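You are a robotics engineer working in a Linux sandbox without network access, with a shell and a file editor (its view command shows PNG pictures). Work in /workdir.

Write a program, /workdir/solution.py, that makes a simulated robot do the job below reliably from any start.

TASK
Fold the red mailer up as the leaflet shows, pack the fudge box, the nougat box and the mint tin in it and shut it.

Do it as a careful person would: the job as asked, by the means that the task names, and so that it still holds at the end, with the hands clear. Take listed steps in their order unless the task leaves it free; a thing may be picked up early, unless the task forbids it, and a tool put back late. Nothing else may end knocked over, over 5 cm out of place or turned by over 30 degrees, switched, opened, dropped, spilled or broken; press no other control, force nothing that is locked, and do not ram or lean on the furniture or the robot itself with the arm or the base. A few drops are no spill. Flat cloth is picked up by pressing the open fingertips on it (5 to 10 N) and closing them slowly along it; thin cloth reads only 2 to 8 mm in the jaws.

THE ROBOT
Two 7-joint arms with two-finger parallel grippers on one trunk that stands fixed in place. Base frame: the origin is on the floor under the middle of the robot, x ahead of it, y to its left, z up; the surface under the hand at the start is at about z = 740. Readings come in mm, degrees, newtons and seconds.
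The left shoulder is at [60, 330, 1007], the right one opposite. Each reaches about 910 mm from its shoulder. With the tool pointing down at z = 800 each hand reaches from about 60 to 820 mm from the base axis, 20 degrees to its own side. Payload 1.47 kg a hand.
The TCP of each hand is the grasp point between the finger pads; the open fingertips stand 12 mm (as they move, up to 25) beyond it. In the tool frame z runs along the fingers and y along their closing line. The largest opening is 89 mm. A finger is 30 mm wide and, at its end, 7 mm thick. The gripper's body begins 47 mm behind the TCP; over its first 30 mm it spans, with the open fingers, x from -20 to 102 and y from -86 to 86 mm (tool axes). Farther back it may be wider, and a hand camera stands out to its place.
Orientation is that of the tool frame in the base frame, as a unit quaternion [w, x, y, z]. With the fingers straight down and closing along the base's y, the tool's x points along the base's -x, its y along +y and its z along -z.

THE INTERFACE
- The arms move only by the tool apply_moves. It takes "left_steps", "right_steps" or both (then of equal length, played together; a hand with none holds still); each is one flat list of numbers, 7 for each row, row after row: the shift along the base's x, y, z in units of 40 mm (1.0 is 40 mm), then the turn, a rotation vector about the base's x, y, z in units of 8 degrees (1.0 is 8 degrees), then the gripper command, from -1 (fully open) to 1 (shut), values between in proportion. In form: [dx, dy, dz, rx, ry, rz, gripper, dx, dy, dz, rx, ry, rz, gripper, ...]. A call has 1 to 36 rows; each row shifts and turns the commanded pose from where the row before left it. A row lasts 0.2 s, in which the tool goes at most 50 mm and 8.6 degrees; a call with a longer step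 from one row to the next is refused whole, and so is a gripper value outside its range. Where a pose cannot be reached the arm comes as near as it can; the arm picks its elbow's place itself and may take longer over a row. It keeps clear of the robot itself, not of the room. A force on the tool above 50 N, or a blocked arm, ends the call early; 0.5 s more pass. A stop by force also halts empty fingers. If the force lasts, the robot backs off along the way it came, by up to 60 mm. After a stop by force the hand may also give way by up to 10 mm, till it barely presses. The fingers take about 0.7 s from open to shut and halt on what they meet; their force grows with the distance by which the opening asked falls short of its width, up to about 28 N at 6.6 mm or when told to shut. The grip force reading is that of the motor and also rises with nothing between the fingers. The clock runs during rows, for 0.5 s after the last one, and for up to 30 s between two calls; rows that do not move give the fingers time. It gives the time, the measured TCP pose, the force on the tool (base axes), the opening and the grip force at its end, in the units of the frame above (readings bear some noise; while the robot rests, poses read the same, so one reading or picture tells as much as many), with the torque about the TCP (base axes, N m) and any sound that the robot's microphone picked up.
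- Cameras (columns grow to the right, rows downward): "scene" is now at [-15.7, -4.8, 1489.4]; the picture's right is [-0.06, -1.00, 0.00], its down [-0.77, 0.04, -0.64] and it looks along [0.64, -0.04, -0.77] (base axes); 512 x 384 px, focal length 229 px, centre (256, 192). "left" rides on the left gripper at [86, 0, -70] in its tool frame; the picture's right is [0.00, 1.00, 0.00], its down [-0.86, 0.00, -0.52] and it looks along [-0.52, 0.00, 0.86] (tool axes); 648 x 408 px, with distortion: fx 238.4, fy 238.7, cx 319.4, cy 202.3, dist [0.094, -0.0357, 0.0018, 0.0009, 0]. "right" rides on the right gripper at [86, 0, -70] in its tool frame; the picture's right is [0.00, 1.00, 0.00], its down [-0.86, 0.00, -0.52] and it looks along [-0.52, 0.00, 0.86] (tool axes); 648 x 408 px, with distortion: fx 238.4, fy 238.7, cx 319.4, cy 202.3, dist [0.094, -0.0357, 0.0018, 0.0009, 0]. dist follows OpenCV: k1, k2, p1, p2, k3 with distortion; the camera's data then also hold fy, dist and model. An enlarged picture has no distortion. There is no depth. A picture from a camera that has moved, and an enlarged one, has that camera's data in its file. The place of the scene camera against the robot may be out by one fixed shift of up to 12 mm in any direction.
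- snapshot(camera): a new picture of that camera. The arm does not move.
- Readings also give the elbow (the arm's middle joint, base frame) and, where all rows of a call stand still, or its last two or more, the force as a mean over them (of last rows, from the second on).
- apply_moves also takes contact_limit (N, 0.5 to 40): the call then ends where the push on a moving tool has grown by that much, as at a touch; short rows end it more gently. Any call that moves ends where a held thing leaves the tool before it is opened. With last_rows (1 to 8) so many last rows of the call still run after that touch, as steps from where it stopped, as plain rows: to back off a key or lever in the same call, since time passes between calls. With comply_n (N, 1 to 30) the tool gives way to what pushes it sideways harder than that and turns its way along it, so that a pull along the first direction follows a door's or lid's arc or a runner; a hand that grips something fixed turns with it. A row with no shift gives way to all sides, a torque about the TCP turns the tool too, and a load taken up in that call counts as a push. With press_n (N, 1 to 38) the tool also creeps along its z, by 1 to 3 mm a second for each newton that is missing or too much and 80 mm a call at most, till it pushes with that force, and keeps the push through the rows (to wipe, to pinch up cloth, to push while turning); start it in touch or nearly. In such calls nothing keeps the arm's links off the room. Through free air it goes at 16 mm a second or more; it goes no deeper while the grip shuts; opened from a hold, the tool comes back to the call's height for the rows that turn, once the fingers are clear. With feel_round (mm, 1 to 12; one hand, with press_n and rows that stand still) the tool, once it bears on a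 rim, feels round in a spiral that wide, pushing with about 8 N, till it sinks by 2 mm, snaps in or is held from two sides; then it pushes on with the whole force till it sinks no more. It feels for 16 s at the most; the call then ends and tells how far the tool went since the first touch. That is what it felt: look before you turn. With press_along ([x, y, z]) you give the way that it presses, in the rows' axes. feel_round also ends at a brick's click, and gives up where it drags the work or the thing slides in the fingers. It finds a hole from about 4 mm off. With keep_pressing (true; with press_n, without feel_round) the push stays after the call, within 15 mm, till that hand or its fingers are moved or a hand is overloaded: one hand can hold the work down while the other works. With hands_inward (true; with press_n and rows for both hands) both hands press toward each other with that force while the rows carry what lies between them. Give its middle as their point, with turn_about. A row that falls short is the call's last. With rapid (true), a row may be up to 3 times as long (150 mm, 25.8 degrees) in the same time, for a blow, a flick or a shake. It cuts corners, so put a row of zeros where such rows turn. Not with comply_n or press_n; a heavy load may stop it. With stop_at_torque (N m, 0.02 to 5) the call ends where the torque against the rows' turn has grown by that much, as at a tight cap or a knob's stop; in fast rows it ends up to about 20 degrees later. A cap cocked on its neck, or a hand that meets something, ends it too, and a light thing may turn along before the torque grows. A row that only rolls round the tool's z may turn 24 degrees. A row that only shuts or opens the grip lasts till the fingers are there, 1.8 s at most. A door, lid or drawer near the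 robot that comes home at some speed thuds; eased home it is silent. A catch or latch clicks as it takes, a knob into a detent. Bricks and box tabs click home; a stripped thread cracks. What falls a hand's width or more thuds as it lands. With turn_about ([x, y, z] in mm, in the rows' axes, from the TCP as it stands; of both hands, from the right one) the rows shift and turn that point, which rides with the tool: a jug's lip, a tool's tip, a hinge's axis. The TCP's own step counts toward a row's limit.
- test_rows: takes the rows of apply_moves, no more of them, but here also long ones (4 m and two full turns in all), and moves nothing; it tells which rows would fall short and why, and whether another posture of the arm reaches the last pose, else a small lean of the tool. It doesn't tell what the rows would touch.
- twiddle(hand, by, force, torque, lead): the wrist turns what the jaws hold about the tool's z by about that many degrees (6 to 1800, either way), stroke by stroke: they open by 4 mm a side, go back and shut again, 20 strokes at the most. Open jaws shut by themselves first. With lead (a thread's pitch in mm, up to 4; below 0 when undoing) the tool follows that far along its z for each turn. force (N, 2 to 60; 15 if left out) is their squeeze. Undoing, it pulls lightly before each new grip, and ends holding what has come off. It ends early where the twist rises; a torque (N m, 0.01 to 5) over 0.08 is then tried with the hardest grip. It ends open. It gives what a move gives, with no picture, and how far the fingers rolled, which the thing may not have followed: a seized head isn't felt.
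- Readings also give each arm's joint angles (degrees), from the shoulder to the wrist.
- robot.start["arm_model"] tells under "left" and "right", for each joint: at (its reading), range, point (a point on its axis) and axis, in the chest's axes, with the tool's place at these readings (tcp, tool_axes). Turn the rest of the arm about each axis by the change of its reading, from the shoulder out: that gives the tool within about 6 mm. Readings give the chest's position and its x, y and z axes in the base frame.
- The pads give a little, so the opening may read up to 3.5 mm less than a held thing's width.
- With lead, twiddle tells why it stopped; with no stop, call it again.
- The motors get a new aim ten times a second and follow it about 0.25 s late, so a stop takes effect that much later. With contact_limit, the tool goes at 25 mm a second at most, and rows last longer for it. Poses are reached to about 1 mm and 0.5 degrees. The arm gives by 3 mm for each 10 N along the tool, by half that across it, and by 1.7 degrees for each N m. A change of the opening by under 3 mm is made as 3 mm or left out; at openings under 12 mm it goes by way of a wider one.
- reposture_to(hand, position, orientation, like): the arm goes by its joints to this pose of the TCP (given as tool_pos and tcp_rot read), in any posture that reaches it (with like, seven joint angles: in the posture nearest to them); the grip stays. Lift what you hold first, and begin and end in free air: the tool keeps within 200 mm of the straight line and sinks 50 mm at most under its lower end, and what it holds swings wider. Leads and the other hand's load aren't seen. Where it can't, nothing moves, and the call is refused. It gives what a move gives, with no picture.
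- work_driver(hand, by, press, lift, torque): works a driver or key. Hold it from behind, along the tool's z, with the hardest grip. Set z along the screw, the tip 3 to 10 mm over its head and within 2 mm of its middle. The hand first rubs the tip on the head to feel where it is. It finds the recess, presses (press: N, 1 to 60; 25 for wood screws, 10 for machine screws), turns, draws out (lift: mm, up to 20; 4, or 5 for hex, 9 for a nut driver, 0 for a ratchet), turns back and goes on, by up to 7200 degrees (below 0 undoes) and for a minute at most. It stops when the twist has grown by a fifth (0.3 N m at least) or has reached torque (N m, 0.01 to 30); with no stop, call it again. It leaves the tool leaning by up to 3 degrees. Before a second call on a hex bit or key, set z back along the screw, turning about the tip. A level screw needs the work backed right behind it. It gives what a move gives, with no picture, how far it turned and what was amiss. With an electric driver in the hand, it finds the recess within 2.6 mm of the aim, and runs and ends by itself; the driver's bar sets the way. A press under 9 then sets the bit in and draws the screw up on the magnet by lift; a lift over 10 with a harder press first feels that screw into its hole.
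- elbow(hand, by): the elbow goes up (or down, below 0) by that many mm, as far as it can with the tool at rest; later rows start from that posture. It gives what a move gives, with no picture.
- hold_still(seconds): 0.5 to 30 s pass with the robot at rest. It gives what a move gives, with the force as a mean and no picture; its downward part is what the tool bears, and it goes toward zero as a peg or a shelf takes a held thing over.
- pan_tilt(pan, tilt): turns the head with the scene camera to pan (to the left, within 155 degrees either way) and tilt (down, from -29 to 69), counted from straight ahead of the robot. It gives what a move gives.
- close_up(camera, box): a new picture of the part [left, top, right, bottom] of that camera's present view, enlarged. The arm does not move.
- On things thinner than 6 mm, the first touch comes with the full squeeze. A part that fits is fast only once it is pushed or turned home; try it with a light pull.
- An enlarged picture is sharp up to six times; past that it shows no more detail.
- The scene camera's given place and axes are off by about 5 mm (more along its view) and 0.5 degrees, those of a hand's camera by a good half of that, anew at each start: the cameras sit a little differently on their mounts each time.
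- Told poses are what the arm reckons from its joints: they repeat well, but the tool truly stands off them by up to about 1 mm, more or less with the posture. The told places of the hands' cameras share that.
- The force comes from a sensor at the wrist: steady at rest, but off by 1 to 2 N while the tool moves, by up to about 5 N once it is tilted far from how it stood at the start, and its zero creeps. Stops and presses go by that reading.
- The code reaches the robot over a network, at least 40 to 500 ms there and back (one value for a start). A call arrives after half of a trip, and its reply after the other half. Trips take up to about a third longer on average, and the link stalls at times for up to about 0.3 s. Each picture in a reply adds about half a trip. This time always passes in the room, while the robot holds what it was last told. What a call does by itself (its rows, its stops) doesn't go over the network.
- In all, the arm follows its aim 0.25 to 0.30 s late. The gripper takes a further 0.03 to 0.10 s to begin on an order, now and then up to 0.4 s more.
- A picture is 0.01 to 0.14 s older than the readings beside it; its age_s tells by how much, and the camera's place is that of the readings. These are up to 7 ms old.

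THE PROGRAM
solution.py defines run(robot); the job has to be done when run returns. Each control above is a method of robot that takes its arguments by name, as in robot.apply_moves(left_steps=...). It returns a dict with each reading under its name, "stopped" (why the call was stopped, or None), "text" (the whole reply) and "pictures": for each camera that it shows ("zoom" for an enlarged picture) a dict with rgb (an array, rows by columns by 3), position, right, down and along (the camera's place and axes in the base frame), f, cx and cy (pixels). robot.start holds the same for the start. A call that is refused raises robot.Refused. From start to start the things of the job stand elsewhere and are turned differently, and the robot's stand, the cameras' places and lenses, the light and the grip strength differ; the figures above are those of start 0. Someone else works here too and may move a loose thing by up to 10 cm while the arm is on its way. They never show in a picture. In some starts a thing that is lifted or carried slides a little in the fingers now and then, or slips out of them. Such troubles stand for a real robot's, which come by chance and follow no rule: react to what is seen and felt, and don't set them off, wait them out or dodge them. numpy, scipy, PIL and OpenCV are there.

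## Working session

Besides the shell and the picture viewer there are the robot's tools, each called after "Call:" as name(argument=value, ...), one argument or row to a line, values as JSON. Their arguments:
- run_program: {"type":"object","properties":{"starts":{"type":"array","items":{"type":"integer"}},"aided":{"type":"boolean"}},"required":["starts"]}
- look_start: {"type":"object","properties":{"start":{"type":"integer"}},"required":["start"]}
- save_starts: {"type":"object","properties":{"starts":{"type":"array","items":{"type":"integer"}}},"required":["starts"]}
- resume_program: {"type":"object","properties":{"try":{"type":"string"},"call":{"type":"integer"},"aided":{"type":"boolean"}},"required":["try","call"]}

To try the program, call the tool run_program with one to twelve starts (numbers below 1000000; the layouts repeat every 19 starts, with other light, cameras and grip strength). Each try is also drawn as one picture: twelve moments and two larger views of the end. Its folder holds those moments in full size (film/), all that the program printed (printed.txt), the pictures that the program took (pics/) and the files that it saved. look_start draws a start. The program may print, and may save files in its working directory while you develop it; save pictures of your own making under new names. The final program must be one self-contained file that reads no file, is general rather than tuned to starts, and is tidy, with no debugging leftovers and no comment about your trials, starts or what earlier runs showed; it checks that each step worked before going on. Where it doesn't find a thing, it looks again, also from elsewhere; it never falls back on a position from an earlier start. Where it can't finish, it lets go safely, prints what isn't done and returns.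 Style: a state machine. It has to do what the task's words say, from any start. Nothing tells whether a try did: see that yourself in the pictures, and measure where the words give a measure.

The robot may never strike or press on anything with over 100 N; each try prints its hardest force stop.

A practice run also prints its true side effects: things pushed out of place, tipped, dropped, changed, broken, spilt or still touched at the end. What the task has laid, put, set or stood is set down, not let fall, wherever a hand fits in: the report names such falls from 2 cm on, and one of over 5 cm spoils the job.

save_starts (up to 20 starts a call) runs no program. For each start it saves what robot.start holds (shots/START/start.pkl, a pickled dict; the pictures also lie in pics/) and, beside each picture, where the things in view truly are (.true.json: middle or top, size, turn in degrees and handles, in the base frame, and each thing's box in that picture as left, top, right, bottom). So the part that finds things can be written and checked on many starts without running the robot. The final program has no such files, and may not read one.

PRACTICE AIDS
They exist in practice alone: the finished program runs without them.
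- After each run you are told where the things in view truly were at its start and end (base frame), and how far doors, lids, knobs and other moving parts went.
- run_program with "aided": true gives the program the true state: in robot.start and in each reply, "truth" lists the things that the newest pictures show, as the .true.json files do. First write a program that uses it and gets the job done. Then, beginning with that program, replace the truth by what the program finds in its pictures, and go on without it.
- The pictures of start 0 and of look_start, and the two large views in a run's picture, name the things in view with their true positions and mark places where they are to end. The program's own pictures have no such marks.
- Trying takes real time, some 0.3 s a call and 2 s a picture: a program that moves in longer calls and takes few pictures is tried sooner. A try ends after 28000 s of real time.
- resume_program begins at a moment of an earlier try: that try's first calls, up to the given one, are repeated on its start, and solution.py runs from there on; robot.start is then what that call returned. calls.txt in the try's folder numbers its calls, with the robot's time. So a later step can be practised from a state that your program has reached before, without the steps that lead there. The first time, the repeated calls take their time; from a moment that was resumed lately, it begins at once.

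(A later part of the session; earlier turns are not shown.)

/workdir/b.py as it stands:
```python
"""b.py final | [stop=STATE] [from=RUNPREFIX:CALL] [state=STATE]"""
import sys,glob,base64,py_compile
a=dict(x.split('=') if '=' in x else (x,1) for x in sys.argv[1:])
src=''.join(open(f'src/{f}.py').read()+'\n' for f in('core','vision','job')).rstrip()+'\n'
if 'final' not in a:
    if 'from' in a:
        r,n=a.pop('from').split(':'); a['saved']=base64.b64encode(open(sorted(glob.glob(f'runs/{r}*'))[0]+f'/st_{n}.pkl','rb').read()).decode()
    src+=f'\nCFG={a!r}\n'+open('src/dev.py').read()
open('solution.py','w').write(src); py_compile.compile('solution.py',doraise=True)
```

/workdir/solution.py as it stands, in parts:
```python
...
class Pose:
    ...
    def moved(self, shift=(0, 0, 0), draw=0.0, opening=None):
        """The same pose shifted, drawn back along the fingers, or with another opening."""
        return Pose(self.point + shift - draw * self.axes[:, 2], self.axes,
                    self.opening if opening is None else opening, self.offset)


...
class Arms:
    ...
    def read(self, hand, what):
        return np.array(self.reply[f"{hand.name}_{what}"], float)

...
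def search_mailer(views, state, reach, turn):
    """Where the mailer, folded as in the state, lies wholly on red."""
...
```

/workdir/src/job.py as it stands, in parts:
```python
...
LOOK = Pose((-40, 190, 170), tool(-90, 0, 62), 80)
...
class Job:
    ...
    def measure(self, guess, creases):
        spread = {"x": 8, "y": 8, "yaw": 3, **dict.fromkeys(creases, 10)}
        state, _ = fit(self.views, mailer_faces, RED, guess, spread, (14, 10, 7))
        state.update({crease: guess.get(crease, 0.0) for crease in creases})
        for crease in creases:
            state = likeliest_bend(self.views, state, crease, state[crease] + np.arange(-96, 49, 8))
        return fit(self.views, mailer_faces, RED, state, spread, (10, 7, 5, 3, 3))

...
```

```bash
cd /workdir && sed -n 1,420p src/job.py
```

```text
# ---------------------------------------------------------------- poses on the mailer, for the left hand

FINGER = np.array([(0, 0, 0), (0, 4, 0), (0, 13, -8.5)])  # a fingertip's outline, from its pad's edge
LOOK = Pose((-40, 190, 170), tool(-90, 0, 62), 80)
SURVEY = [Pose((30, 200, 210), tool(-90, 0, 60), OPEN), Pose((30, 170, 220), tool(-160), OPEN),
          Pose((80, 150, 220), tool(-25, 0, 10), OPEN)]
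OVER_ITEM = tool(-180, -8)
HOLD_DOWN = Pose((0, 84, 61), tool(-90, 0, 86), 70, (-15, 0, 0))
# The lid's way down: how far it gapes, how far the flap is folded, and the fingers' distances from their crease.
LEADING = [(65, 108, 32, 24), (46, 113, 32, 28), (35, 114, 32, 32), (25, 110, 28, 30), (18, 105, 21, 28)]
# A side's way over: the angles of its two upper creases, the inner finger's distance from the second, and the
# outer finger's Y. Pushing near the creases first bends the wall's top, which later draws the tab into its slot.
BENDING = [(8, 7, 42, None), (20, 15, 30, None), (35, 25, 20, 104), (50, 30, 14, 104)]
ROLLING = [(70, 30, 9, 97), (90, 32, 7, 92), (90, 40, 42, 92), (88, 67, 46, 92), (80, 88, 43, 92), (75, 107, 39, 95)]
LEAN = 32.0  # of the hand that holds the front wall, to leave the other hand room
INSET = 72.0  # of the floor's middle from the table's edge, so that the front wall overhangs


def on_front_wall(angle, along, normal=0.0, y=0.0):
    """A point `along` the front wall from its crease and `normal` off its middle plane, inward."""
    return np.array([-HALF_X - along * cos(angle) + normal * sin(angle), y,
                     CARD / 2 + along * sin(angle) + normal * cos(angle)])


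def on_back_wall(angle, along, normal=0.0, y=0.0):
    return on_front_wall(angle, along, normal, y) * (-1, 1, 1)


def under_front_wall(angle):
    """One finger's pad under the front wall's rim."""
    lean = np.interp(angle, (0, 90, 135), (35, 38, 45))
    overlap = np.interp(angle, (0, 55), (14, 11))
    axes = tool(-90, -lean)
    if angle < 90 - lean:
        return Pose(on_front_wall(angle, WALL, -CARD / 2, 30) + overlap * axes[:, 2], axes, 28, (0, 14, 0))
    return Pose(on_front_wall(angle, WALL - overlap, -CARD / 2, 30), axes, 28, (0, 14, 0))


def handle(angle, lean, opening=0.0):
    """The grip on the front wall, with the wall at that angle and the wrist leaning out."""
    return Pose(on_front_wall(angle, 27, 0, 40), tool(-90, angle - 90, lean), opening)


def behind_flap(angle, along=176.0):
    """Shut fingers behind the flap, or nearer the floor, with the back wall, lid and flap in line at that angle."""
    swing = np.interp(angle, (70, 146), (0, -32))  # keeps the wrist away from the shoulder
    return Pose(on_back_wall(angle, along, -9, 52), rot("z", swing) @ tool(-90, 0, 65), 0)


def behind_back_wall(angle, y=66.0):
    """Shut fingers behind the back wall; farther out they keep higher, over whatever lies on the table."""
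    return Pose(on_back_wall(angle, 40, -CARD / 2, y) + (0, 0, 0.4 * (y - 66)), tool(-90, 0, 68), 0, (0, 13, 0))


def behind_ear(back, wall, angle, radius=30.0):
    """A fingertip's upper corner behind an ear that is folded to that angle; the lower corner clears the side."""
    x, y, _ = on_front_wall(wall, 30, radius * sin(angle), 85 + radius * cos(angle))
    if back:
        return Pose((-x, y, 34), rot("z", np.interp(angle, (20, 100), (0, 25))) @ tool(-90, 0, 55), 0, (15, 0, 0))
    return Pose((x, y, 31), tool(-90, 0, 45), 0, (15, 0, 0))


def against_side(point, normal, lean, opening):
    """The inner finger touching the side's outer face at that point."""
    axes, profile = tool(-180, 0, lean), FINGER * (1, -1, 1)
    return Pose(point, axes, opening, profile[np.argmin(profile @ axes.T @ normal)] - (0, opening / 2, 0))


def raising_side(angle):
    """Shut fingers under the side, which is straight and raised to that angle."""
    along, normal = np.array([0, cos(angle), sin(angle)]), np.array([0, sin(angle), -cos(angle)])
    lean = np.interp(angle, (20, 70), (38, 18))
    crease = np.array([np.interp(angle, (20, 60), (-26, -16)), HALF_Y, CARD / 2]) + normal * CARD / 2
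    if angle < 90 - lean:
        return Pose(crease + 121.5 * along, tool(-180, 0, lean), 0, (0, -13, -16))
    return against_side(crease + 108 * along, normal, lean, 0)


def rolling_side(top, inner, reach, backing):
    """The inner finger `reach` along the inner wall, with the two creases at these angles. The outer finger backs
    the outer wall at Y = `backing`, or else the fingers are shut."""
    angle = top + inner
    along, normal = np.array([0, -sin(angle), cos(angle)]), np.array([0, cos(angle), sin(angle)])
    crease = np.array([-16, HALF_Y - 6.5 * sin(top), 59.75 + 6.5 * cos(top)])
    point = crease + reach * along + normal * CARD / 2
    lean = np.interp(angle, (110, 150, 170, 180), (18, 0, 0, -5))
    return against_side(point, normal, lean, (backing - point[1]) / cos(lean) if backing else 0)


def swinging(part, angle, opening=None):
    """The front finger on a wing or the flap, folded to that angle; in the lid's frame.

    Unless the opening is given, the rear finger keeps behind the lid and backs it at the last. On a wing the finger
    starts near the tip and slides inward, which turns the mailer least.
    """
    crease, outward, lean, ahead, aside = {"wing": ((0, 77, 52), (0, 1, 0), 88, 34, 44 if angle < 90 else 32),
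                                           "flap": ((0, -10, LID), (0, 0, 1), 0, 40, 34)}[part]
    axes, outward, forward = tool(-90, 0, lean), np.array(outward, float), np.array([-1.0, 0, 0])
    normal = outward * sin(angle) - forward * cos(angle)
    point = crease + aside * cos(angle) * outward + ahead * sin(angle) * forward + normal * CARD / 2
    if opening is None:
        opening = ahead + 14.0 if angle < 100 else np.interp(angle, (100, 130), (14, 2)) - point[0]
    profile = FINGER if opening else np.vstack([FINGER, FINGER * (1, -1, 1)])
    return Pose(point, axes, opening, profile[np.argmin(profile @ axes.T @ normal)] + (0, opening / 2, 0))


def gripping_wing(angle, opening=0.0):
    """The grip on a wing that is folded to that angle; in the lid's frame."""
    swing = rot("z", angle)
    return Pose((0, 77, 50) + swing @ (0, 20, 0), swing @ tool(-90, 0, 45), opening)


def at_flap(wall, gape, flap, along, normal=CARD / 2):
    """A point `along` the flap from its crease, or back along the lid if negative; the lid gapes by that angle."""
    slope = gape - flap if along > 0 else gape
    return (on_back_wall(wall, WALL, 0, -10) + LID * np.array([-cos(gape), 0, sin(gape)])
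            + along * np.array([-cos(slope), 0, sin(slope)]) + normal * np.array([sin(slope), 0, cos(slope)]))


def astride(front, rear):
    """The two fingertips at these points."""
    x, _, z = rear - front
    return Pose((front + rear) / 2, tool(-90, -np.degrees(np.arctan2(z, x))), np.hypot(x, z))


def on_lid(gape):
    """The rear fingertip on the lid, the other one well in front of the mailer."""
    return Pose(at_flap(90, gape, 0, -28), tool(-90, -20), 72, (0, -36, 0))


# ---------------------------------------------------------------- the job

class Job:
    """Each state is a method that does one step, checks it and names the next state."""

    def __init__(self, robot):
        self.robot = robot
        self.state = "survey"
        self.arms = Arms(robot)
        self.left, self.right = self.arms.hands
        self.mailer = {"x": 550.0, "y": 0.0, "z": 740.0, "yaw": 0.0}  # with its creases and the cameras' mounts
        self.items = [Item("fudge box", (74, 40, 20), None, -1), Item("nougat box", (76, 36, 19), BLUE, 1),
                      Item("mint tin", (60, 40, 18), GREEN, 0)]
        self.packed = []
        self.views = []
        self.bench = None  # where the mailer is worked on
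        self.holder = self.held_at = None  # the hand on the front wall, and the mailer's frame when it took hold
        self.lean = self.rest_angle = 0.0  # of that hand, and of the wall when it is let go
        self.load = None  # the hand that carries an item, its grip, and the frames that the item has passed

    def run(self):
        visits = Counter()
        while self.state != "done" and visits[self.state] < (12 if self.state == "pack" else 4):
            visits[self.state] += 1
            try:
                self.state = getattr(self, self.state)()
            except (Trouble, self.robot.Refused) as trouble:
                print(f"{self.state.replace('_', ' ')}: {trouble}")
                if not self.clear_hands():
                    break
        if self.state == "done":
            print("The mailer is folded, packed and shut.")
        else:
            self.clear_hands()
            print(f"Not done: {self.state.replace('_', ' ')} and all that follows. The mailer is not shut.")

    # -- moving

    @property
    def box(self):
        return placed(self.mailer)

    def near_and_far(self):
        """The hand on the side where the mailer is worked on, and the other one."""
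        return self.arms.hands[::1 if self.bench.origin[1] > 0 else -1]

    def go(self, hand, path, frame=None, **options):
        return self.arms.move(frame or self.box, {hand: path}, **options)

    def both(self, pose, frame, **options):
        self.arms.move(frame, dict.fromkeys(self.arms.hands, pose), **options)

    def press(self, hand, pose, by, frame=None):
        """Press down at the pose, aiming `by` past it."""
        self.go(hand, pose.moved((0, 0, 10)), frame, step=15)
        before = self.arms.read(hand, "ft_force")[2]
        self.go(hand, pose.moved(by), frame, step=3.5)
        if self.arms.read(hand, "ft_force")[2] - before < 4:
            raise Trouble("the fingers met nothing to press on")

    def take_hold(self, hand, lean=LEAN):
        """Grip the front wall and set it upright."""
        if self.holder is not hand:
            self.let_go()
            self.look("front wall")
            grip = handle(self.mailer["front wall"], lean, 36)
            self.go(hand, [grip.moved(draw=110), grip.moved(draw=60)])
            self.go(hand, grip, step=15)
            self.holder, self.held_at, self.lean = hand, self.box, lean
            if not 1 < self.arms.grip(hand, 0) < 6:
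                raise Trouble("the front wall is not in the jaws")
            self.rest_angle, self.mailer["front wall"] = self.mailer["front wall"], 90.0
            self.go(hand, handle(90, lean), turn=4)

    def let_go(self):
        if self.holder:
            hand, self.holder = self.holder, None
            self.go(hand, handle(self.rest_angle, self.lean), self.held_at, turn=4)
            self.arms.grip(hand, 36)
            self.go(hand, handle(self.rest_angle, self.lean, 36).moved(draw=70), self.held_at, step=15)
            self.mailer["front wall"] = self.rest_angle

    def clear_hands(self):
        """Let go of everything and draw back. Returns whether that worked."""
        try:
            if self.load:
                self.put_back()
            for hand in sorted(self.arms.hands, key=lambda hand: hand is self.holder):
                if hand is self.holder:
                    self.let_go()
                elif hand.position[2] < self.mailer["z"] + 160:
                    self.arms.grip(hand, min(OPEN, max(hand.opening, self.arms.read(hand, "opening")) + 16))
                    self.arms.shift(hand, -75 * hand.axes[:, 2] + (0, 0, 10))
                self.arms.shift(hand, (0, 0, max(0.0, self.mailer["z"] + 240 - hand.position[2])))
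        except (Trouble, self.robot.Refused) as trouble:
            print(f"drawing back: {trouble}")
            return False
        return True

    # -- looking

    def snap(self, camera):
        return View(camera, self.robot.snapshot(camera=camera)["pictures"][camera])

    def look(self, *creases, twice=False):
        """Measure where the mailer is and how those creases stand, with the cameras of the free hands.

        Looking twice adds a view from farther back, which shows what the first one sees edge-on.
        """
        free = [hand for hand in self.arms.hands if hand is not self.holder]
        over = Frame(np.maximum(self.box.origin, (445, -np.inf, 0)), self.bench.axes)
        for pose, reach, turn in ((LOOK, 126, 32), (LOOK.moved((0, 20, 90)), 266, 64)):
            self.views = []
            for place in [pose.moved((100, 10, 0))] * twice + [pose]:
                self.arms.move(over, dict.fromkeys(free, place))
                for hand in free:
                    self.arms.settle(hand, over, place)
                self.views += [self.snap(hand.name) for hand in free]
            state, share = self.measure(self.mailer, creases)
            if share < 0.6:
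                state, share = self.measure(search_mailer(self.views, self.mailer, (reach, reach), turn)[0], creases)
            if share >= 0.6:
                self.mailer = state
                return
        raise Trouble("the mailer doesn't look as it should")

    def measure(self, guess, creases):
        spread = {"x": 8, "y": 8, "yaw": 3, **dict.fromkeys(creases, 10)}
        state, _ = fit(self.views, mailer_faces, RED, guess, spread, (14, 10, 7))
        state.update({crease: guess.get(crease, 0.0) for crease in creases})
        for crease in creases:
            state = likeliest_bend(self.views, state, crease, state[crease] + np.arange(-96, 49, 8))
        return fit(self.views, mailer_faces, RED, state, spread, (10, 7, 5, 3, 3))

    def expect(self, crease, low, high):
        if not low <= self.mailer[crease] <= high:
            raise Trouble(f"the {crease} stands at {self.mailer[crease]:.0f} degrees")

    # -- states: getting ready

    def survey(self):
        """Find the blank and the items, and calibrate the hands' cameras on the blank."""
        whole = {**self.mailer, "x": 550.0, "y": 0.0, "yaw": 0.0}
        for pan in (0, 30, -30):
            self.robot.pan_tilt(pan=pan, tilt=50)
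            rough, score = search_mailer([self.snap(name) for name in ("scene", "left", "right")], whole, (300, 400), 88)
            if score > 0.8:
                break
        else:
            raise Trouble("the mailer is not to be seen")
        over = Frame((np.clip(rough["x"], 445, 530), np.clip(rough["y"], -100, 100), rough["z"]))
        for hand in sorted(self.arms.hands, key=lambda hand: hand.side * (rough["y"] - hand.position[1]), reverse=True):
            self.arms.unwind(hand, over, SURVEY[0])
        views = []
        for pose in SURVEY:
            self.both(pose, over)
            views += [self.snap(hand.name) for hand in self.arms.hands]
        mounts = {(hand.name, name): 3.0 if "shift" in name else 0.4 for hand in self.arms.hands for name in MOUNT}
        state, share = fit(views, mailer_faces, RED, search_mailer(views[:4], rough, (112, 112), 24)[0],
                           {"x": 8, "y": 8, "z": 3, "yaw": 3, **mounts}, (14, 10, 7, 5, 3, 3, 2))
        if share < 0.7:
            raise Trouble("the pictures of the blank don't agree")
        self.mailer = state
        for item in self.items:
            item.search(views[2:4], {**state, "x": state["x"] + 40}, (170, 450))
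        return "find_edge"

    def find_edge(self):
        """Feel for the table's front edge, and choose a place on it with room on both sides."""
        over = placed({**self.mailer, "y": 0, "yaw": 0})
        left, right = (over.out(hand.flip @ self.feel_edge(hand, over)) for hand in self.arms.hands)
        yaw = np.degrees(np.arctan2(right[0] - left[0], left[1] - right[1]))
        edge = Frame(((left[0] + right[0]) / 2, 0, self.mailer["z"]), rot("z", yaw))
        here = self.mailer["y"]
        sides = [y for item in self.items if item.state for y in block_faces(item.size, placed(item.state))[0][:, 1]]
        least = max([y for y in sides if y < here], default=here - 258) + 258
        most = min([y for y in sides if y > here], default=here + 258) - 258
        self.bench = Frame(edge.out((INSET, np.clip(0, least, most) if least < most else (least + most) / 2, 0)), edge.axes)
        return "align"

    def feel_edge(self, hand, frame):
        self.go(self.arms.other(hand), LOOK.moved((50, 0, 0)), frame)
        for x in (-190, -230, -270):
            above = Pose((x, 100, 25), tool(-90), 0)
            self.go(hand, [above.moved((0, 0, 60)), above.moved((0, 0, -15))], frame)
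            if not self.go(hand, above.moved((0, 0, -39)), frame, step=3, touch=4):
                touched = self.go(hand, above.moved((110, 0, -39)), frame, step=1.5, touch=4)
                tip = self.arms.tip(hand, frame)
                self.go(hand, [Pose(tip + (-10, 0, z), above.axes, 0) for z in (0, 100)], frame)
                if touched:
                    return tip + (14, 0, 0)
                break
        raise Trouble("the table's edge is not to be felt")

    def align(self):
        """Slide the flat blank to the bench, with a hand on each side wall."""
        press = Pose((0, 112, CARD), tool(0), 0)
        for _ in range(5):
            self.look()
            box = self.box
            shift, turn = self.bench.origin - box.origin, self.bench.yaw - box.yaw
            if np.all(np.abs(shift @ self.bench.axes) < (3.5, 8, 5)) and abs(turn) < 1.5:
                return "raise_front_wall"
            goal = Frame(box.origin + 1.1 * shift * (1, 1, 0), rot("z", box.yaw + 1.1 * turn))
            self.both(press.moved((0, 0, 70)), box)
            self.both(press.moved((0, 0, 8)), box)
            self.both(press.moved((0, 0, -4)), box, step=3)
            self.both(press.moved((0, 0, -4)), goal, step=8, turn=2.5)
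            self.both(press.moved((0, 0, 40)), goal, step=10)
            self.mailer.update(x=self.bench.origin[0], y=self.bench.origin[1], yaw=self.bench.yaw)
        raise Trouble("the blank doesn't stay at the table's edge")

    # -- states: folding

    def raise_front_wall(self):
        holder, lifter = self.near_and_far()
        self.look("front wall")
        first = max(0.0, self.mailer["front wall"] - 8)
        if first == 0 and np.linalg.norm(self.bench.into(self.box.origin)[:2]) > 12:
            return "align"
        hold, start = Pose((17, -5, CARD), tool(-90, 25, 35), 0, (-15, -4, 0)), under_front_wall(first)
        above = Pose((-100, 50, 130), tool(-90), start.opening)
        self.arms.move(self.box, {holder: [hold.moved((0, 80, 110)), hold.moved((0, 0, 20))],
                                  lifter: [above, start.moved((-20, 0, 30))]})
        self.press(holder, hold, (-4, 0, -9))
        self.go(lifter, [start.moved((-20, 0, 0)), start.moved((-4, 0, 0))], step=8)
        self.go(lifter, [under_front_wall(a) for a in (10, 20, 35, 55, 75, 95, 115, 128, 138) if a > first], step=5)
        self.arms.wait(8)
        self.go(lifter, [under_front_wall(a) for a in (120, 100, 80, 65)] + [under_front_wall(65).moved(draw=50)], step=10)
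        self.go(holder, hold.moved((0, 0, 30)), step=10)
        self.arms.move(self.box, {holder: hold.moved((0, 80, 110)), lifter: above})
        self.mailer["front wall"] = 79.0
        self.look("front wall")
        self.expect("front wall", 66, 100)
        return "raise_back_wall"

    def raise_back_wall(self):
        lifter, holder = self.near_and_far()
        self.look("front wall", "back wall")
        first = max(9.0, self.mailer["back wall"] - 8)
        start = behind_flap(first)
        if first > 9:
            self.go(lifter, [start.moved((0, 110, 30)), start.moved((0, 60, 0)), start], step=15)
        else:
            self.tip_onto(holder, lifter, start)
        floor = Pose((-2, 10, CARD), tool(-90, 0, 15), 0, (-15, 0, 0))
        side = Pose((0, 170, CARD), tool(-90, 0, 35), 50, (-15, 0, 0))
        if first < 30:
            self.go(holder, floor.moved((0, 25, 75)))
            self.press(holder, floor, (0, 0, -6))
            self.go(lifter, [behind_flap(a) for a in [*np.arange(first + 6, 81, 5), *range(75, 34, -5)]], step=16)
            self.go(holder, [floor.moved((0, 5, 20)), floor.moved((0, 80, 40))])
        self.press(holder, side, (0, -3, -7))
        self.go(lifter, [behind_flap(a) for a in np.linspace(max(first, 35), 134, 21)], step=16)
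        self.go(lifter, behind_flap(130, 100), step=8)
        self.press(lifter, behind_flap(128, 62), (-6.5, 0, -26))
        self.arms.wait(10)
        self.go(lifter, [behind_flap(124, 62), behind_flap(124, 176)], step=10)
        self.go(lifter, [behind_flap(a) for a in range(120, 69, -5)] + [behind_flap(70).moved((0, 110, 0))], step=16)
        self.go(holder, side.moved((0, 0, 40)), step=10)
        self.mailer.update({"back wall": 87.0, "left back ear": -13.0, "right back ear": -13.0})
        self.look("front wall", "back wall", "lid")
        self.expect("back wall", 76, 105)
        return "make_room"

    def tip_onto(self, holder, lifter, peg):
        """Rock the blank over the table's edge, so that the flap lifts and the other hand gets under it."""
        self.take_hold(holder, 0)
        brink = Frame(self.bench.out((21 - INSET, 0, 0)), self.bench.axes)
        self.arms.move(brink, {holder: handle(85, 0), lifter: peg.moved((0, 60, 60))}, step=15)
        self.go(holder, handle(90, 0), brink.turned("y", -19, (-21, 0, 0)), turn=3)
        self.go(lifter, [peg.moved((0, 40, 8)), peg], brink, step=15)
        self.go(holder, handle(85, 0), brink, turn=3)
        self.held_at = Frame(self.bench.out((np.interp(self.bench.origin[0], (450, 550), (4, -10)), 0, 0)), self.bench.axes)
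        self.arms.move(self.held_at, {holder: handle(85, 0), lifter: peg}, step=10)
        self.mailer.update(x=self.held_at.origin[0], y=self.held_at.origin[1], yaw=self.held_at.yaw)
        self.let_go()

    def make_room(self):
        """Slide the mailer away from the robot, if it is too near for the arms to reach it from the sides."""
        distance = 445 + abs(self.bench.origin[1]) / 4
        if self.mailer["x"] < distance - 15:
            _, hand = self.near_and_far()
            self.take_hold(hand, 0)
            self.held_at = Frame(self.bench.out((distance - self.bench.origin[0], 0, 0)), self.bench.axes)
            self.go(hand, handle(90, 0), self.held_at, step=10)
            self.mailer.update(x=self.held_at.origin[0], y=self.held_at.origin[1], yaw=self.held_at.yaw)
            self.let_go()
        return "fold_left_ears"
```

```bash
cd /workdir && sed -n 420,800p src/job.py
```

```text
        return "fold_left_ears"

    def fold_left_ears(self):
        self.fold_ears(self.left)
        return "fold_right_ears"

    def fold_right_ears(self):
        self.fold_ears(self.right)
        return "right_back_wall"

    def fold_ears(self, hand):
        self.take_hold(self.arms.other(hand))
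        ears = [f"{hand.name} front ear", f"{hand.name} back ear"]
        self.look("back wall")
        for back, ear in enumerate(ears):
            if self.mailer.get(ear, 0) < 60:
                wall, far = (np.clip(self.mailer["back wall"], 70, 86), 150) if back else (90, 140)
                start = behind_ear(back, wall, -40, 38)
                self.go(hand, [start.moved((0, 60, 25)), start])
                self.go(hand, [behind_ear(back, wall, a) for a in range(-10, far + 1, 10)], step=6)
                self.arms.wait(6)
                self.go(hand, [behind_ear(back, wall, a) for a in range(far - 20, 49, -20)], step=12)
                self.go(hand, behind_ear(back, wall, 50).moved((0, 70, 25)))
                self.mailer[ear] = 86.0
        self.look("back wall", *ears, twice=True)
        for ear in ears:
            self.expect(ear, 60, 140)

    def right_back_wall(self):
        """Folding the ears draws the back wall open; it has to stand upright before the sides close."""
        self.take_hold(self.left)
        self.look("back wall")
        first = self.mailer["back wall"] - 14
        self.go(self.right, [behind_back_wall(first, y) for y in (150, 100, 66)], step=20)
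        self.go(self.right, [behind_back_wall(80), behind_back_wall(94)], step=4)
        self.arms.wait(4)
        self.go(self.right, [behind_back_wall(65, y) for y in (66, 100, 150)], step=15)
        self.mailer["back wall"] = 87.0
        self.look("back wall")
        self.expect("back wall", 76, 100)
        return "fold_right_side"

    def fold_right_side(self):
        self.fold_side(self.right)
        return "fold_left_side"

    def fold_left_side(self):
        self.fold_side(self.left)
        return "check_sides"

    def fold_side(self, hand):
        """Raise a side, roll its inner wall down over the ears and press the tab home."""
        side = f"{hand.name} outer wall"
        if not self.holder:
            self.look("front wall", side)
        if self.mailer.get(side, 0) < 80:
            self.take_hold(self.arms.other(hand))
            self.look("back wall", side)
            if self.mailer[side] < 18:
                self.raise_side(hand)
            else:
                self.catch_side(hand, self.mailer[side])
            self.mailer.update(bent(side, 48.0))
            self.roll_side(hand)
            self.mailer.update(bent(side, 88.0))
            self.look("back wall", side)
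            self.expect(side, 80, 100)
            self.rest_angle = 90.0
        self.press_top(hand)

    def roll_side(self, hand):
        for at in ROLLING:
            self.go(hand, rolling_side(*at), step=4)
            self.arms.wait(0.5)
        pinch = Pose((-16, 84.75, 24), tool(-180), 0)
        self.go(hand, pinch.moved(opening=13), step=2)
        if self.arms.grip(hand, 0) > 14:
            raise Trouble("the side is not between the fingers")
        self.go(hand, pinch.moved((0, 0, -10)), step=2)
        self.arms.grip(hand, 26)
        self.go(hand, pinch.moved((0, 0, 60), opening=26), step=15)

    def raise_side(self, hand):
        """The holder tips the mailer, so that the hand gets under the flat side."""
        start = raising_side(13)
        self.go(hand, [start.moved((0, 35, 130)), start.moved((0, 8, 0), 50)])
        self.go(self.holder, handle(90, LEAN), self.held_at.turned("x", 7.5 * hand.side, (0, -95 * hand.side, 0)), turn=2)
        self.go(hand, [start.moved((0, 8, 0)), start], step=10)
        self.go(self.holder, handle(90, LEAN).moved((0, 0, -2)), self.held_at, turn=2)
        self.go(hand, [raising_side(a) for a in range(20, 91, 10)] + [rolling_side(*at) for at in BENDING], step=8)

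    def catch_side(self, hand, angle):
        """Set a side upright that is creased already and leans out at that angle."""
        catch = Pose((-16, 93, 48), tool(-180, 0, 18), 60, (0, 30, 0))
        frames = [self.box.turned("x", (a - 90) * hand.side, (0, HALF_Y * hand.side, CARD / 2))
                  for a in np.linspace(angle, 90, 4)]
        self.go(hand, [catch.moved((0, 10, 40), draw=60), catch.moved((0, 10, 0))], frames[0], step=15)
        for frame in frames:
            self.go(hand, catch, frame, step=8)

    def check_sides(self):
        """The sides have to stand by themselves."""
        self.let_go()
        self.look("back wall", "left outer wall", "right outer wall")
        for hand in self.arms.hands:
            if self.mailer[f"{hand.name} outer wall"] < 80:
                return f"fold_{hand.name}_side"
        self.mailer.update({"left outer wall": 90.0, "right outer wall": 90.0})
        return "pack"

    def press_top(self, hand):
        top = Pose((-14, 82, 61), tool(-180), 0)
        self.go(hand, [top.moved((-10, 40, 70)), top.moved((0, 0, 30))])
        self.press(hand, top, (0, 0, -8))
        self.arms.wait(1.5)
        self.go(hand, [top.moved((0, 0, 20)), top.moved((-10, 60, 70))], step=20)

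    # -- states: packing

    def pack(self):
        """Pack the next item: the two outer ones first, then the one between them."""
        item = self.items[len(self.packed)]
        if not self.lies_inside(item):
            hand, frame = self.hover(item)
            x, y, _ = self.box.into(frame.origin)
            if abs(y) < 240 and -50 < x < 130:  # the hand's camera would meet the wing
                self.nudge(item, Frame(frame.origin, self.box.axes),
                           Frame(self.box.out((x, 285 * hand.side, 0)), self.box.axes))
                return "pack"
            self.pick(item, hand, frame)
            self.place(item)
            if not self.lies_inside(item):
                item.state = None
                raise Trouble(f"the {item.name} is not in the mailer")
        for _ in range(3):
            if self.leaves_room(item):
                self.packed.append(item)
                return "pack" if len(self.packed) < len(self.items) else "fold_flap"
            goal = self.spot(item)
            self.nudge(item, placed({**item.state, "yaw": (item.state["yaw"] - goal.yaw + 90) % 180 - 90 + goal.yaw}), goal)
            self.lies_inside(item)
        raise Trouble(f"the {item.name} doesn't lie in its place")

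    def lies_inside(self, item):
        self.look("back wall", "lid")
        return item.search(self.views, {**self.mailer, "z": self.mailer["z"] + CARD}, (21, 63))

    def leaves_room(self, item):
        """Whether the item is clear of where the flap, the wings and the middle item go."""
        x, y, _ = self.box.into(block_faces(item.size, placed(item.state))[0]).T
        return x.min() > -40.5 and np.abs(y).max() < 72 and (not item.slot or np.min(item.slot * y) > 59 - item.size[1])

    def spot(self, item):
        """The frame on the mailer's floor where the item is to lie."""
        if item.slot:
            y = item.slot * (64 - item.size[1] / 2)
        else:
            y = np.mean([self.box.into(placed(other.state).origin)[1] - other.slot * other.size[1] / 2
                         for other in self.packed])
        return Frame(self.box.out((3, y, CARD)), self.box.axes)

    def hand_for(self, frame):
        return self.left if self.box.into(frame.origin)[1] > 0 else self.right

    def hover(self, item):
        """Follow the item with a hand over it, till it lies where it was last seen. Returns the hand and its frame."""
        if not item.state:
            self.search_table(item)
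        hand, aimed = self.hand_for(placed(item.state)), None
        for _ in range(5):
            yaw = (item.state["yaw"] * hand.side + 10) % 180 - 10
            frame = placed({**item.state, "yaw": yaw * hand.side})
            if aimed and np.linalg.norm(frame.origin - aimed.origin) < 6 and abs(frame.yaw - aimed.yaw) < 8:
                break
            self.go(hand, Pose((-7, 0, 82 if aimed else 137), OVER_ITEM, OPEN), frame)
            aimed = frame
            if not item.search([self.snap(hand.name)], item.state, (126, 126)):
                item.state = None
                raise Trouble(f"the {item.name} is not where it was")
        return hand, frame

    def pick(self, item, hand, frame):
        """Grip the item across its width and lift it."""
        width = item.size[1]
        grip = Pose((-7, 0, 7 if item.slot else 8.5), OVER_ITEM, width + 12)
        self.go(hand, grip.moved((0, 0, 30)), frame, step=15)
        if self.go(hand, grip, frame, step=4, touch=8):
            raise Trouble(f"the fingers landed on the {item.name}")
        if self.arms.grip(hand, width - 3) > width + 3:
            raise Trouble(f"the {item.name} sits askew in the jaws")
        self.load = hand, grip.moved(opening=width - 3), [frame]
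        self.carry(item, Frame(frame.origin + (0, 0, 30), frame.axes), step=10)

    def carry(self, item, frame, **options):
        """Bring the item onto that frame. Returns whether it touched something."""
        hand, grip, trail = self.load
        touched = self.go(hand, grip, frame, **options)
        trail += [] if touched else [frame]
        if self.arms.read(hand, "grasp_force") < 1.5 and self.arms.read(hand, "opening") < grip.opening + 1:
            self.load = None
            raise Trouble(f"the {item.name} is not in the jaws")
        return touched

    def search_table(self, item):
        for shift in ((30, 0, 0), (130, 130, 30)):
            self.both(SURVEY[1].moved(shift), self.box)
            views = [self.snap(hand.name) for hand in self.arms.hands]
            self.both(LOOK, self.box)
            if item.search(views, {**self.mailer, "x": self.mailer["x"] + 150}, (230, 520)):
                return
        raise Trouble(f"the {item.name} is not to be seen")

    def put_back(self):
        """Take the item back the way it came."""
        (hand, grip, trail), self.load = self.load, None
        for frame in trail[:0:-1]:
            self.go(hand, grip, frame, step=15, turn=6)
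        self.go(hand, grip, trail[0], step=3, touch=4)

    def place(self, item):
        """Turn the item where the camera clears the wing, carry it low, and set it down inside.

        Beside a wall the hand leans inward, since the fingers' backs slope.
        """
        hand, grip, trail = self.load
        width = item.size[1]
        spot = self.spot(item).turned("x", 15 * item.slot, (0, -item.slot * width / 2, 0))

        def aside(y):
            return y * hand.side - self.box.into(spot.origin)[1]

        def shifted(x, y, z):
            return Frame(spot.origin + self.box.axes @ (x, y, z), spot.axes)

        slant = np.clip((trail[0].yaw - spot.yaw) * hand.side, 0, 25) * hand.side
        self.carry(item, shifted(-25, aside(300), 28).turned("z", slant), step=20, turn=6)
        self.carry(item, shifted(-25, aside(170), 28), step=20)
        self.carry(item, shifted(-25, aside(170), 78), step=20)
        self.carry(item, shifted(-25, 0, 78), step=20)
        self.carry(item, shifted(-2, 0, 68), step=10)
        if self.carry(item, shifted(0, 0, 30), step=5, touch=5):
            raise Trouble(f"the {item.name} met the mailer's rim")
        self.carry(item, shifted(0, 0, 0 if item.slot else 23 - grip.point[2]), step=2.5, touch=4)
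        self.arms.grip(hand, width + 6)
        self.load = None
        self.go(hand, grip.moved(opening=width + 6), shifted(-2, 0, 35), step=8)
        self.go(hand, grip.moved(opening=width + 6), shifted(-30, 0, 130))

    def nudge(self, item, here, goal):
        """Draw the item from one frame to the other with the shut fingers on its top."""
        hand = self.hand_for(here)
        top = Pose((-10, 0, item.size[2]), OVER_ITEM, 0)
        self.go(hand, [top.moved((-20, 0, 110)), top.moved((0, 0, 30))], here)
        self.go(hand, top.moved((0, 0, -4)), here, step=3, touch=5)
        top.point[2] = self.arms.tip(hand, here)[2] - 1.5
        self.go(hand, top, here)
        self.go(hand, top, goal, step=3, turn=2)
        self.go(hand, [top.moved((0, 0, 30)), top.moved((-20, 0, 110))], goal, step=15)
        item.state.update(x=goal.origin[0], y=goal.origin[1])

    # -- states: shutting

    def lid_frame(self):
        """Origin on the lid's crease, Z up the lid, X out of its back."""
        wall = self.mailer["back wall"]
        return Frame(self.box.out(on_back_wall(wall, WALL)), self.box.axes @ rot("y", 90 - wall - self.mailer["lid"]))

    def fold_flap(self):
        """Fold the flap only a little, so that it will hold the lid shut; then one wing, in the same hold."""
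        hand, holder = self.near_and_far()
        wing = f"{hand.name} wing"
        self.look("back wall", "lid")
        lid = self.lid_frame()
        hold, between = Pose((0, 60, 54), tool(-90, 0, 88), 44), Pose((40, 170, 160), tool(-90, 0, 50), 0)
        self.arms.move(lid, {holder: [hold.moved(draw=100), hold.moved(draw=12)], hand: between}, step=20)
        self.go(holder, hold.moved(opening=14), lid, step=4)
        if not 1 < self.arms.grip(holder, 0) < 6:
            raise Trouble("the lid is not in the jaws")
        self.crease(hand, lid, "flap", 120)
        self.go(hand, [swinging("flap", 40, 0).moved(draw=40), between], lid)
        if self.mailer.get(wing, 0) < 30:
            self.fold_wing(hand, lid)
        self.arms.grip(holder, 20)
        self.go(holder, [hold.moved(draw=25, opening=20), hold.moved(draw=85, opening=30)], lid, step=15)
        self.mailer.update({"flap": 57.0, wing: 94.0})
        self.look("back wall", "lid", "flap", wing)
        self.expect("flap", 35, 95)
        return "fold_wings"

    def fold_wings(self):
        """The wings have to stand square to the lid to clear the side walls."""
        for hand in self.arms.hands:
            wing, holder = f"{hand.name} wing", self.arms.other(hand)
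            if not 82 <= self.mailer.get(wing, 0) <= 120:
                self.mailer[wing] = 20.0
                self.look("back wall", "lid", wing)
                self.hold_down(holder)
                if self.mailer[wing] < 30:
                    self.twist_wing(hand, self.lid_frame(), max(0.0, self.mailer[wing]))
                self.fold_wing(hand, self.lid_frame())
                self.stop_holding_down(holder)
                self.mailer[wing] = 94.0
                self.look("back wall", "lid", wing)
                self.expect(wing, 82, 120)
        return "shut_lid"

    def hold_down(self, hand):
        self.go(hand, HOLD_DOWN.moved((0, 60, 12)), step=20)
        self.press(hand, HOLD_DOWN, (0, 0, -10))

    def stop_holding_down(self, hand):
        self.go(hand, [HOLD_DOWN.moved((0, 0, 8)), HOLD_DOWN.moved((0, 70, 15))], step=10)

    def twist_wing(self, hand, lid, angle):
        """Begin the fold with the wing in the jaws; a push on the flat wing would turn the mailer."""
        grip = gripping_wing(angle, 36)
        self.go(hand, [grip.moved(draw=70), grip], lid, step=15)
        if not 1 < self.arms.grip(hand, 0) < 6:
            raise Trouble("the wing is not in the jaws")
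        self.go(hand, [gripping_wing(a) for a in (*range(int(angle) + 10, 60, 10), 62, 50, 38)], lid, turn=4)
        self.arms.grip(hand, 24)
        self.go(hand, gripping_wing(38, 24).moved(draw=60), lid, step=15)

    def crease(self, hand, lid, part, far):
        """Bend a wing or the flap over with shut fingers."""
        start = swinging(part, 0, 0).moved((14, 0, 0))
        self.go(hand, [start.moved(draw=50), start], lid, step=20)
        self.go(hand, [swinging(part, a, 0) for a in np.linspace(0, far, 9)], lid, step=7)
        self.go(hand, [swinging(part, a, 0) for a in np.linspace(far, 40, 5)[1:]], lid, step=12)

    def fold_wing(self, hand, lid):
        self.crease(hand, lid, "wing", 140)
        self.go(hand, swinging("wing", 40), lid, step=12)
        self.arms.grip(hand, hand.opening)
        self.go(hand, [swinging("wing", a) for a in (60, 80, 100, 115, 130, 145, 165)], lid, step=6)
        self.arms.wait(4)
        back = [swinging("wing", a) for a in (140, 120, 100, 75)]
        self.go(hand, back + [back[-1].moved(draw=70)], lid, step=12)

    def shut_lid(self):
        """Lead the lid down with the flap bent in, so that it passes inside the front wall, and press it shut."""
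        hand, holder = self.near_and_far()
        self.look("back wall", "lid", "flap")
        wall = self.mailer["back wall"]
        gape = 180 - wall - self.mailer["lid"]
        self.hold_down(holder)
        self.go(hand, [Pose((30, 150, 225), tool(-90, 0, 30), 50), Pose((20, -10, 215), tool(-90), 50)])
        if gape > 25:
            if gape > 70:
                first = astride(at_flap(wall, gape, 113, 31), at_flap(wall, gape, 113, -12))
                wide = first.moved((10, 0, 0), opening=first.opening + 16)
            else:
                rim = at_flap(wall, gape, self.mailer["flap"], FLAP)
                first = astride(rim + (0, 0, -18), at_flap(wall, gape, 0, -18))
                wide = first.moved((0, 0, 2), opening=first.opening + 10)
            self.go(hand, wide.moved(draw=45))
            self.go(hand, [wide, first], step=5)
            for lid, flap, front, rear in LEADING:
                if lid < gape:
                    self.go(hand, astride(at_flap(wall, lid, flap, front), at_flap(wall, lid, flap, -rear)), step=4, turn=4)
                    self.arms.wait(0.5)
        self.go(hand, on_lid(min(gape + 10, 15) if gape > 25 else gape + 25), step=4)
        self.go(hand, on_lid(-8), step=3)
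        self.arms.wait(6)
        self.go(hand, [on_lid(15), on_lid(15).moved((0, 0, 60))], step=8)
        self.stop_holding_down(holder)
        self.mailer.update({"back wall": 90.0, "lid": 91.0, "flap": 89.0})
        self.look("lid", "flap")
        self.expect("lid", 85, 140)
        self.expect("flap", 78, 140)
        return "done"


def run(robot):
    Job(robot).run()
```

```bash
cd /workdir; ls runs | tail -30
```

```text
046_start5
047_start1
047_start10
047_start12
047_start13
047_start16
047_start5
047_start6
047_start9
048_start13
049_start1
049_start12
049_start13
049_start16
049_start6
049_start7
049_start8
049_start9
050_start19
050_start21
050_start22
050_start23
050_start29
050_start30
050_start33
050_start34
050_start36
050_start37
051_start23
052_start23
```

View /workdir/start0/pics/000_scene.png

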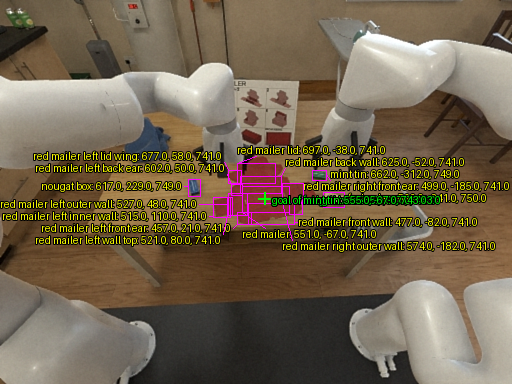

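```bash
cd /workdir && python3 - <<'E'
s=open('src/job.py').read()
old='''        for pose, reach, turn in ((LOOK, 126, 32), (LOOK.moved((0, 20, 90)), 266, 64)):
'''
new='''        for pose, reach, turn, enough in ((LOOK, 126, 32, 0.6), (LOOK.moved((0, 20, 90)), 266, 64, 0.52)):
'''
assert old in s; s=s.replace(old,new)
old='''            if share < 0.6:
                state, share = self.measure(search_mailer(self.views, self.mailer, (reach, reach), turn)[0], creases)
            if share >= 0.6:
'''
new='''            if share < 0.6:
                elsewhere = self.measure(search_mailer(self.views, self.mailer, (reach, reach), turn)[0], creases)
                state, share = max((state, share), elsewhere, key=lambda result: result[1])
            if share >= enough:
'''
assert old in s; s=s.replace(old,new)
open('src/job.py','w').write(s)
E
python3 b.py final && wc -l solution.py && grep -n -i -E "truth|open\(|pickle|CFG|debug|start [0-9]" solution.py; python3 -m pyflakes solution.py 2>&1 | head; md5sum solution.py; cp -r src src_053
```

```text
1327 solution.py
python3.13: No module named pyflakes
9e2252a4d3c0e673568ec84944a310aa  solution.py
```

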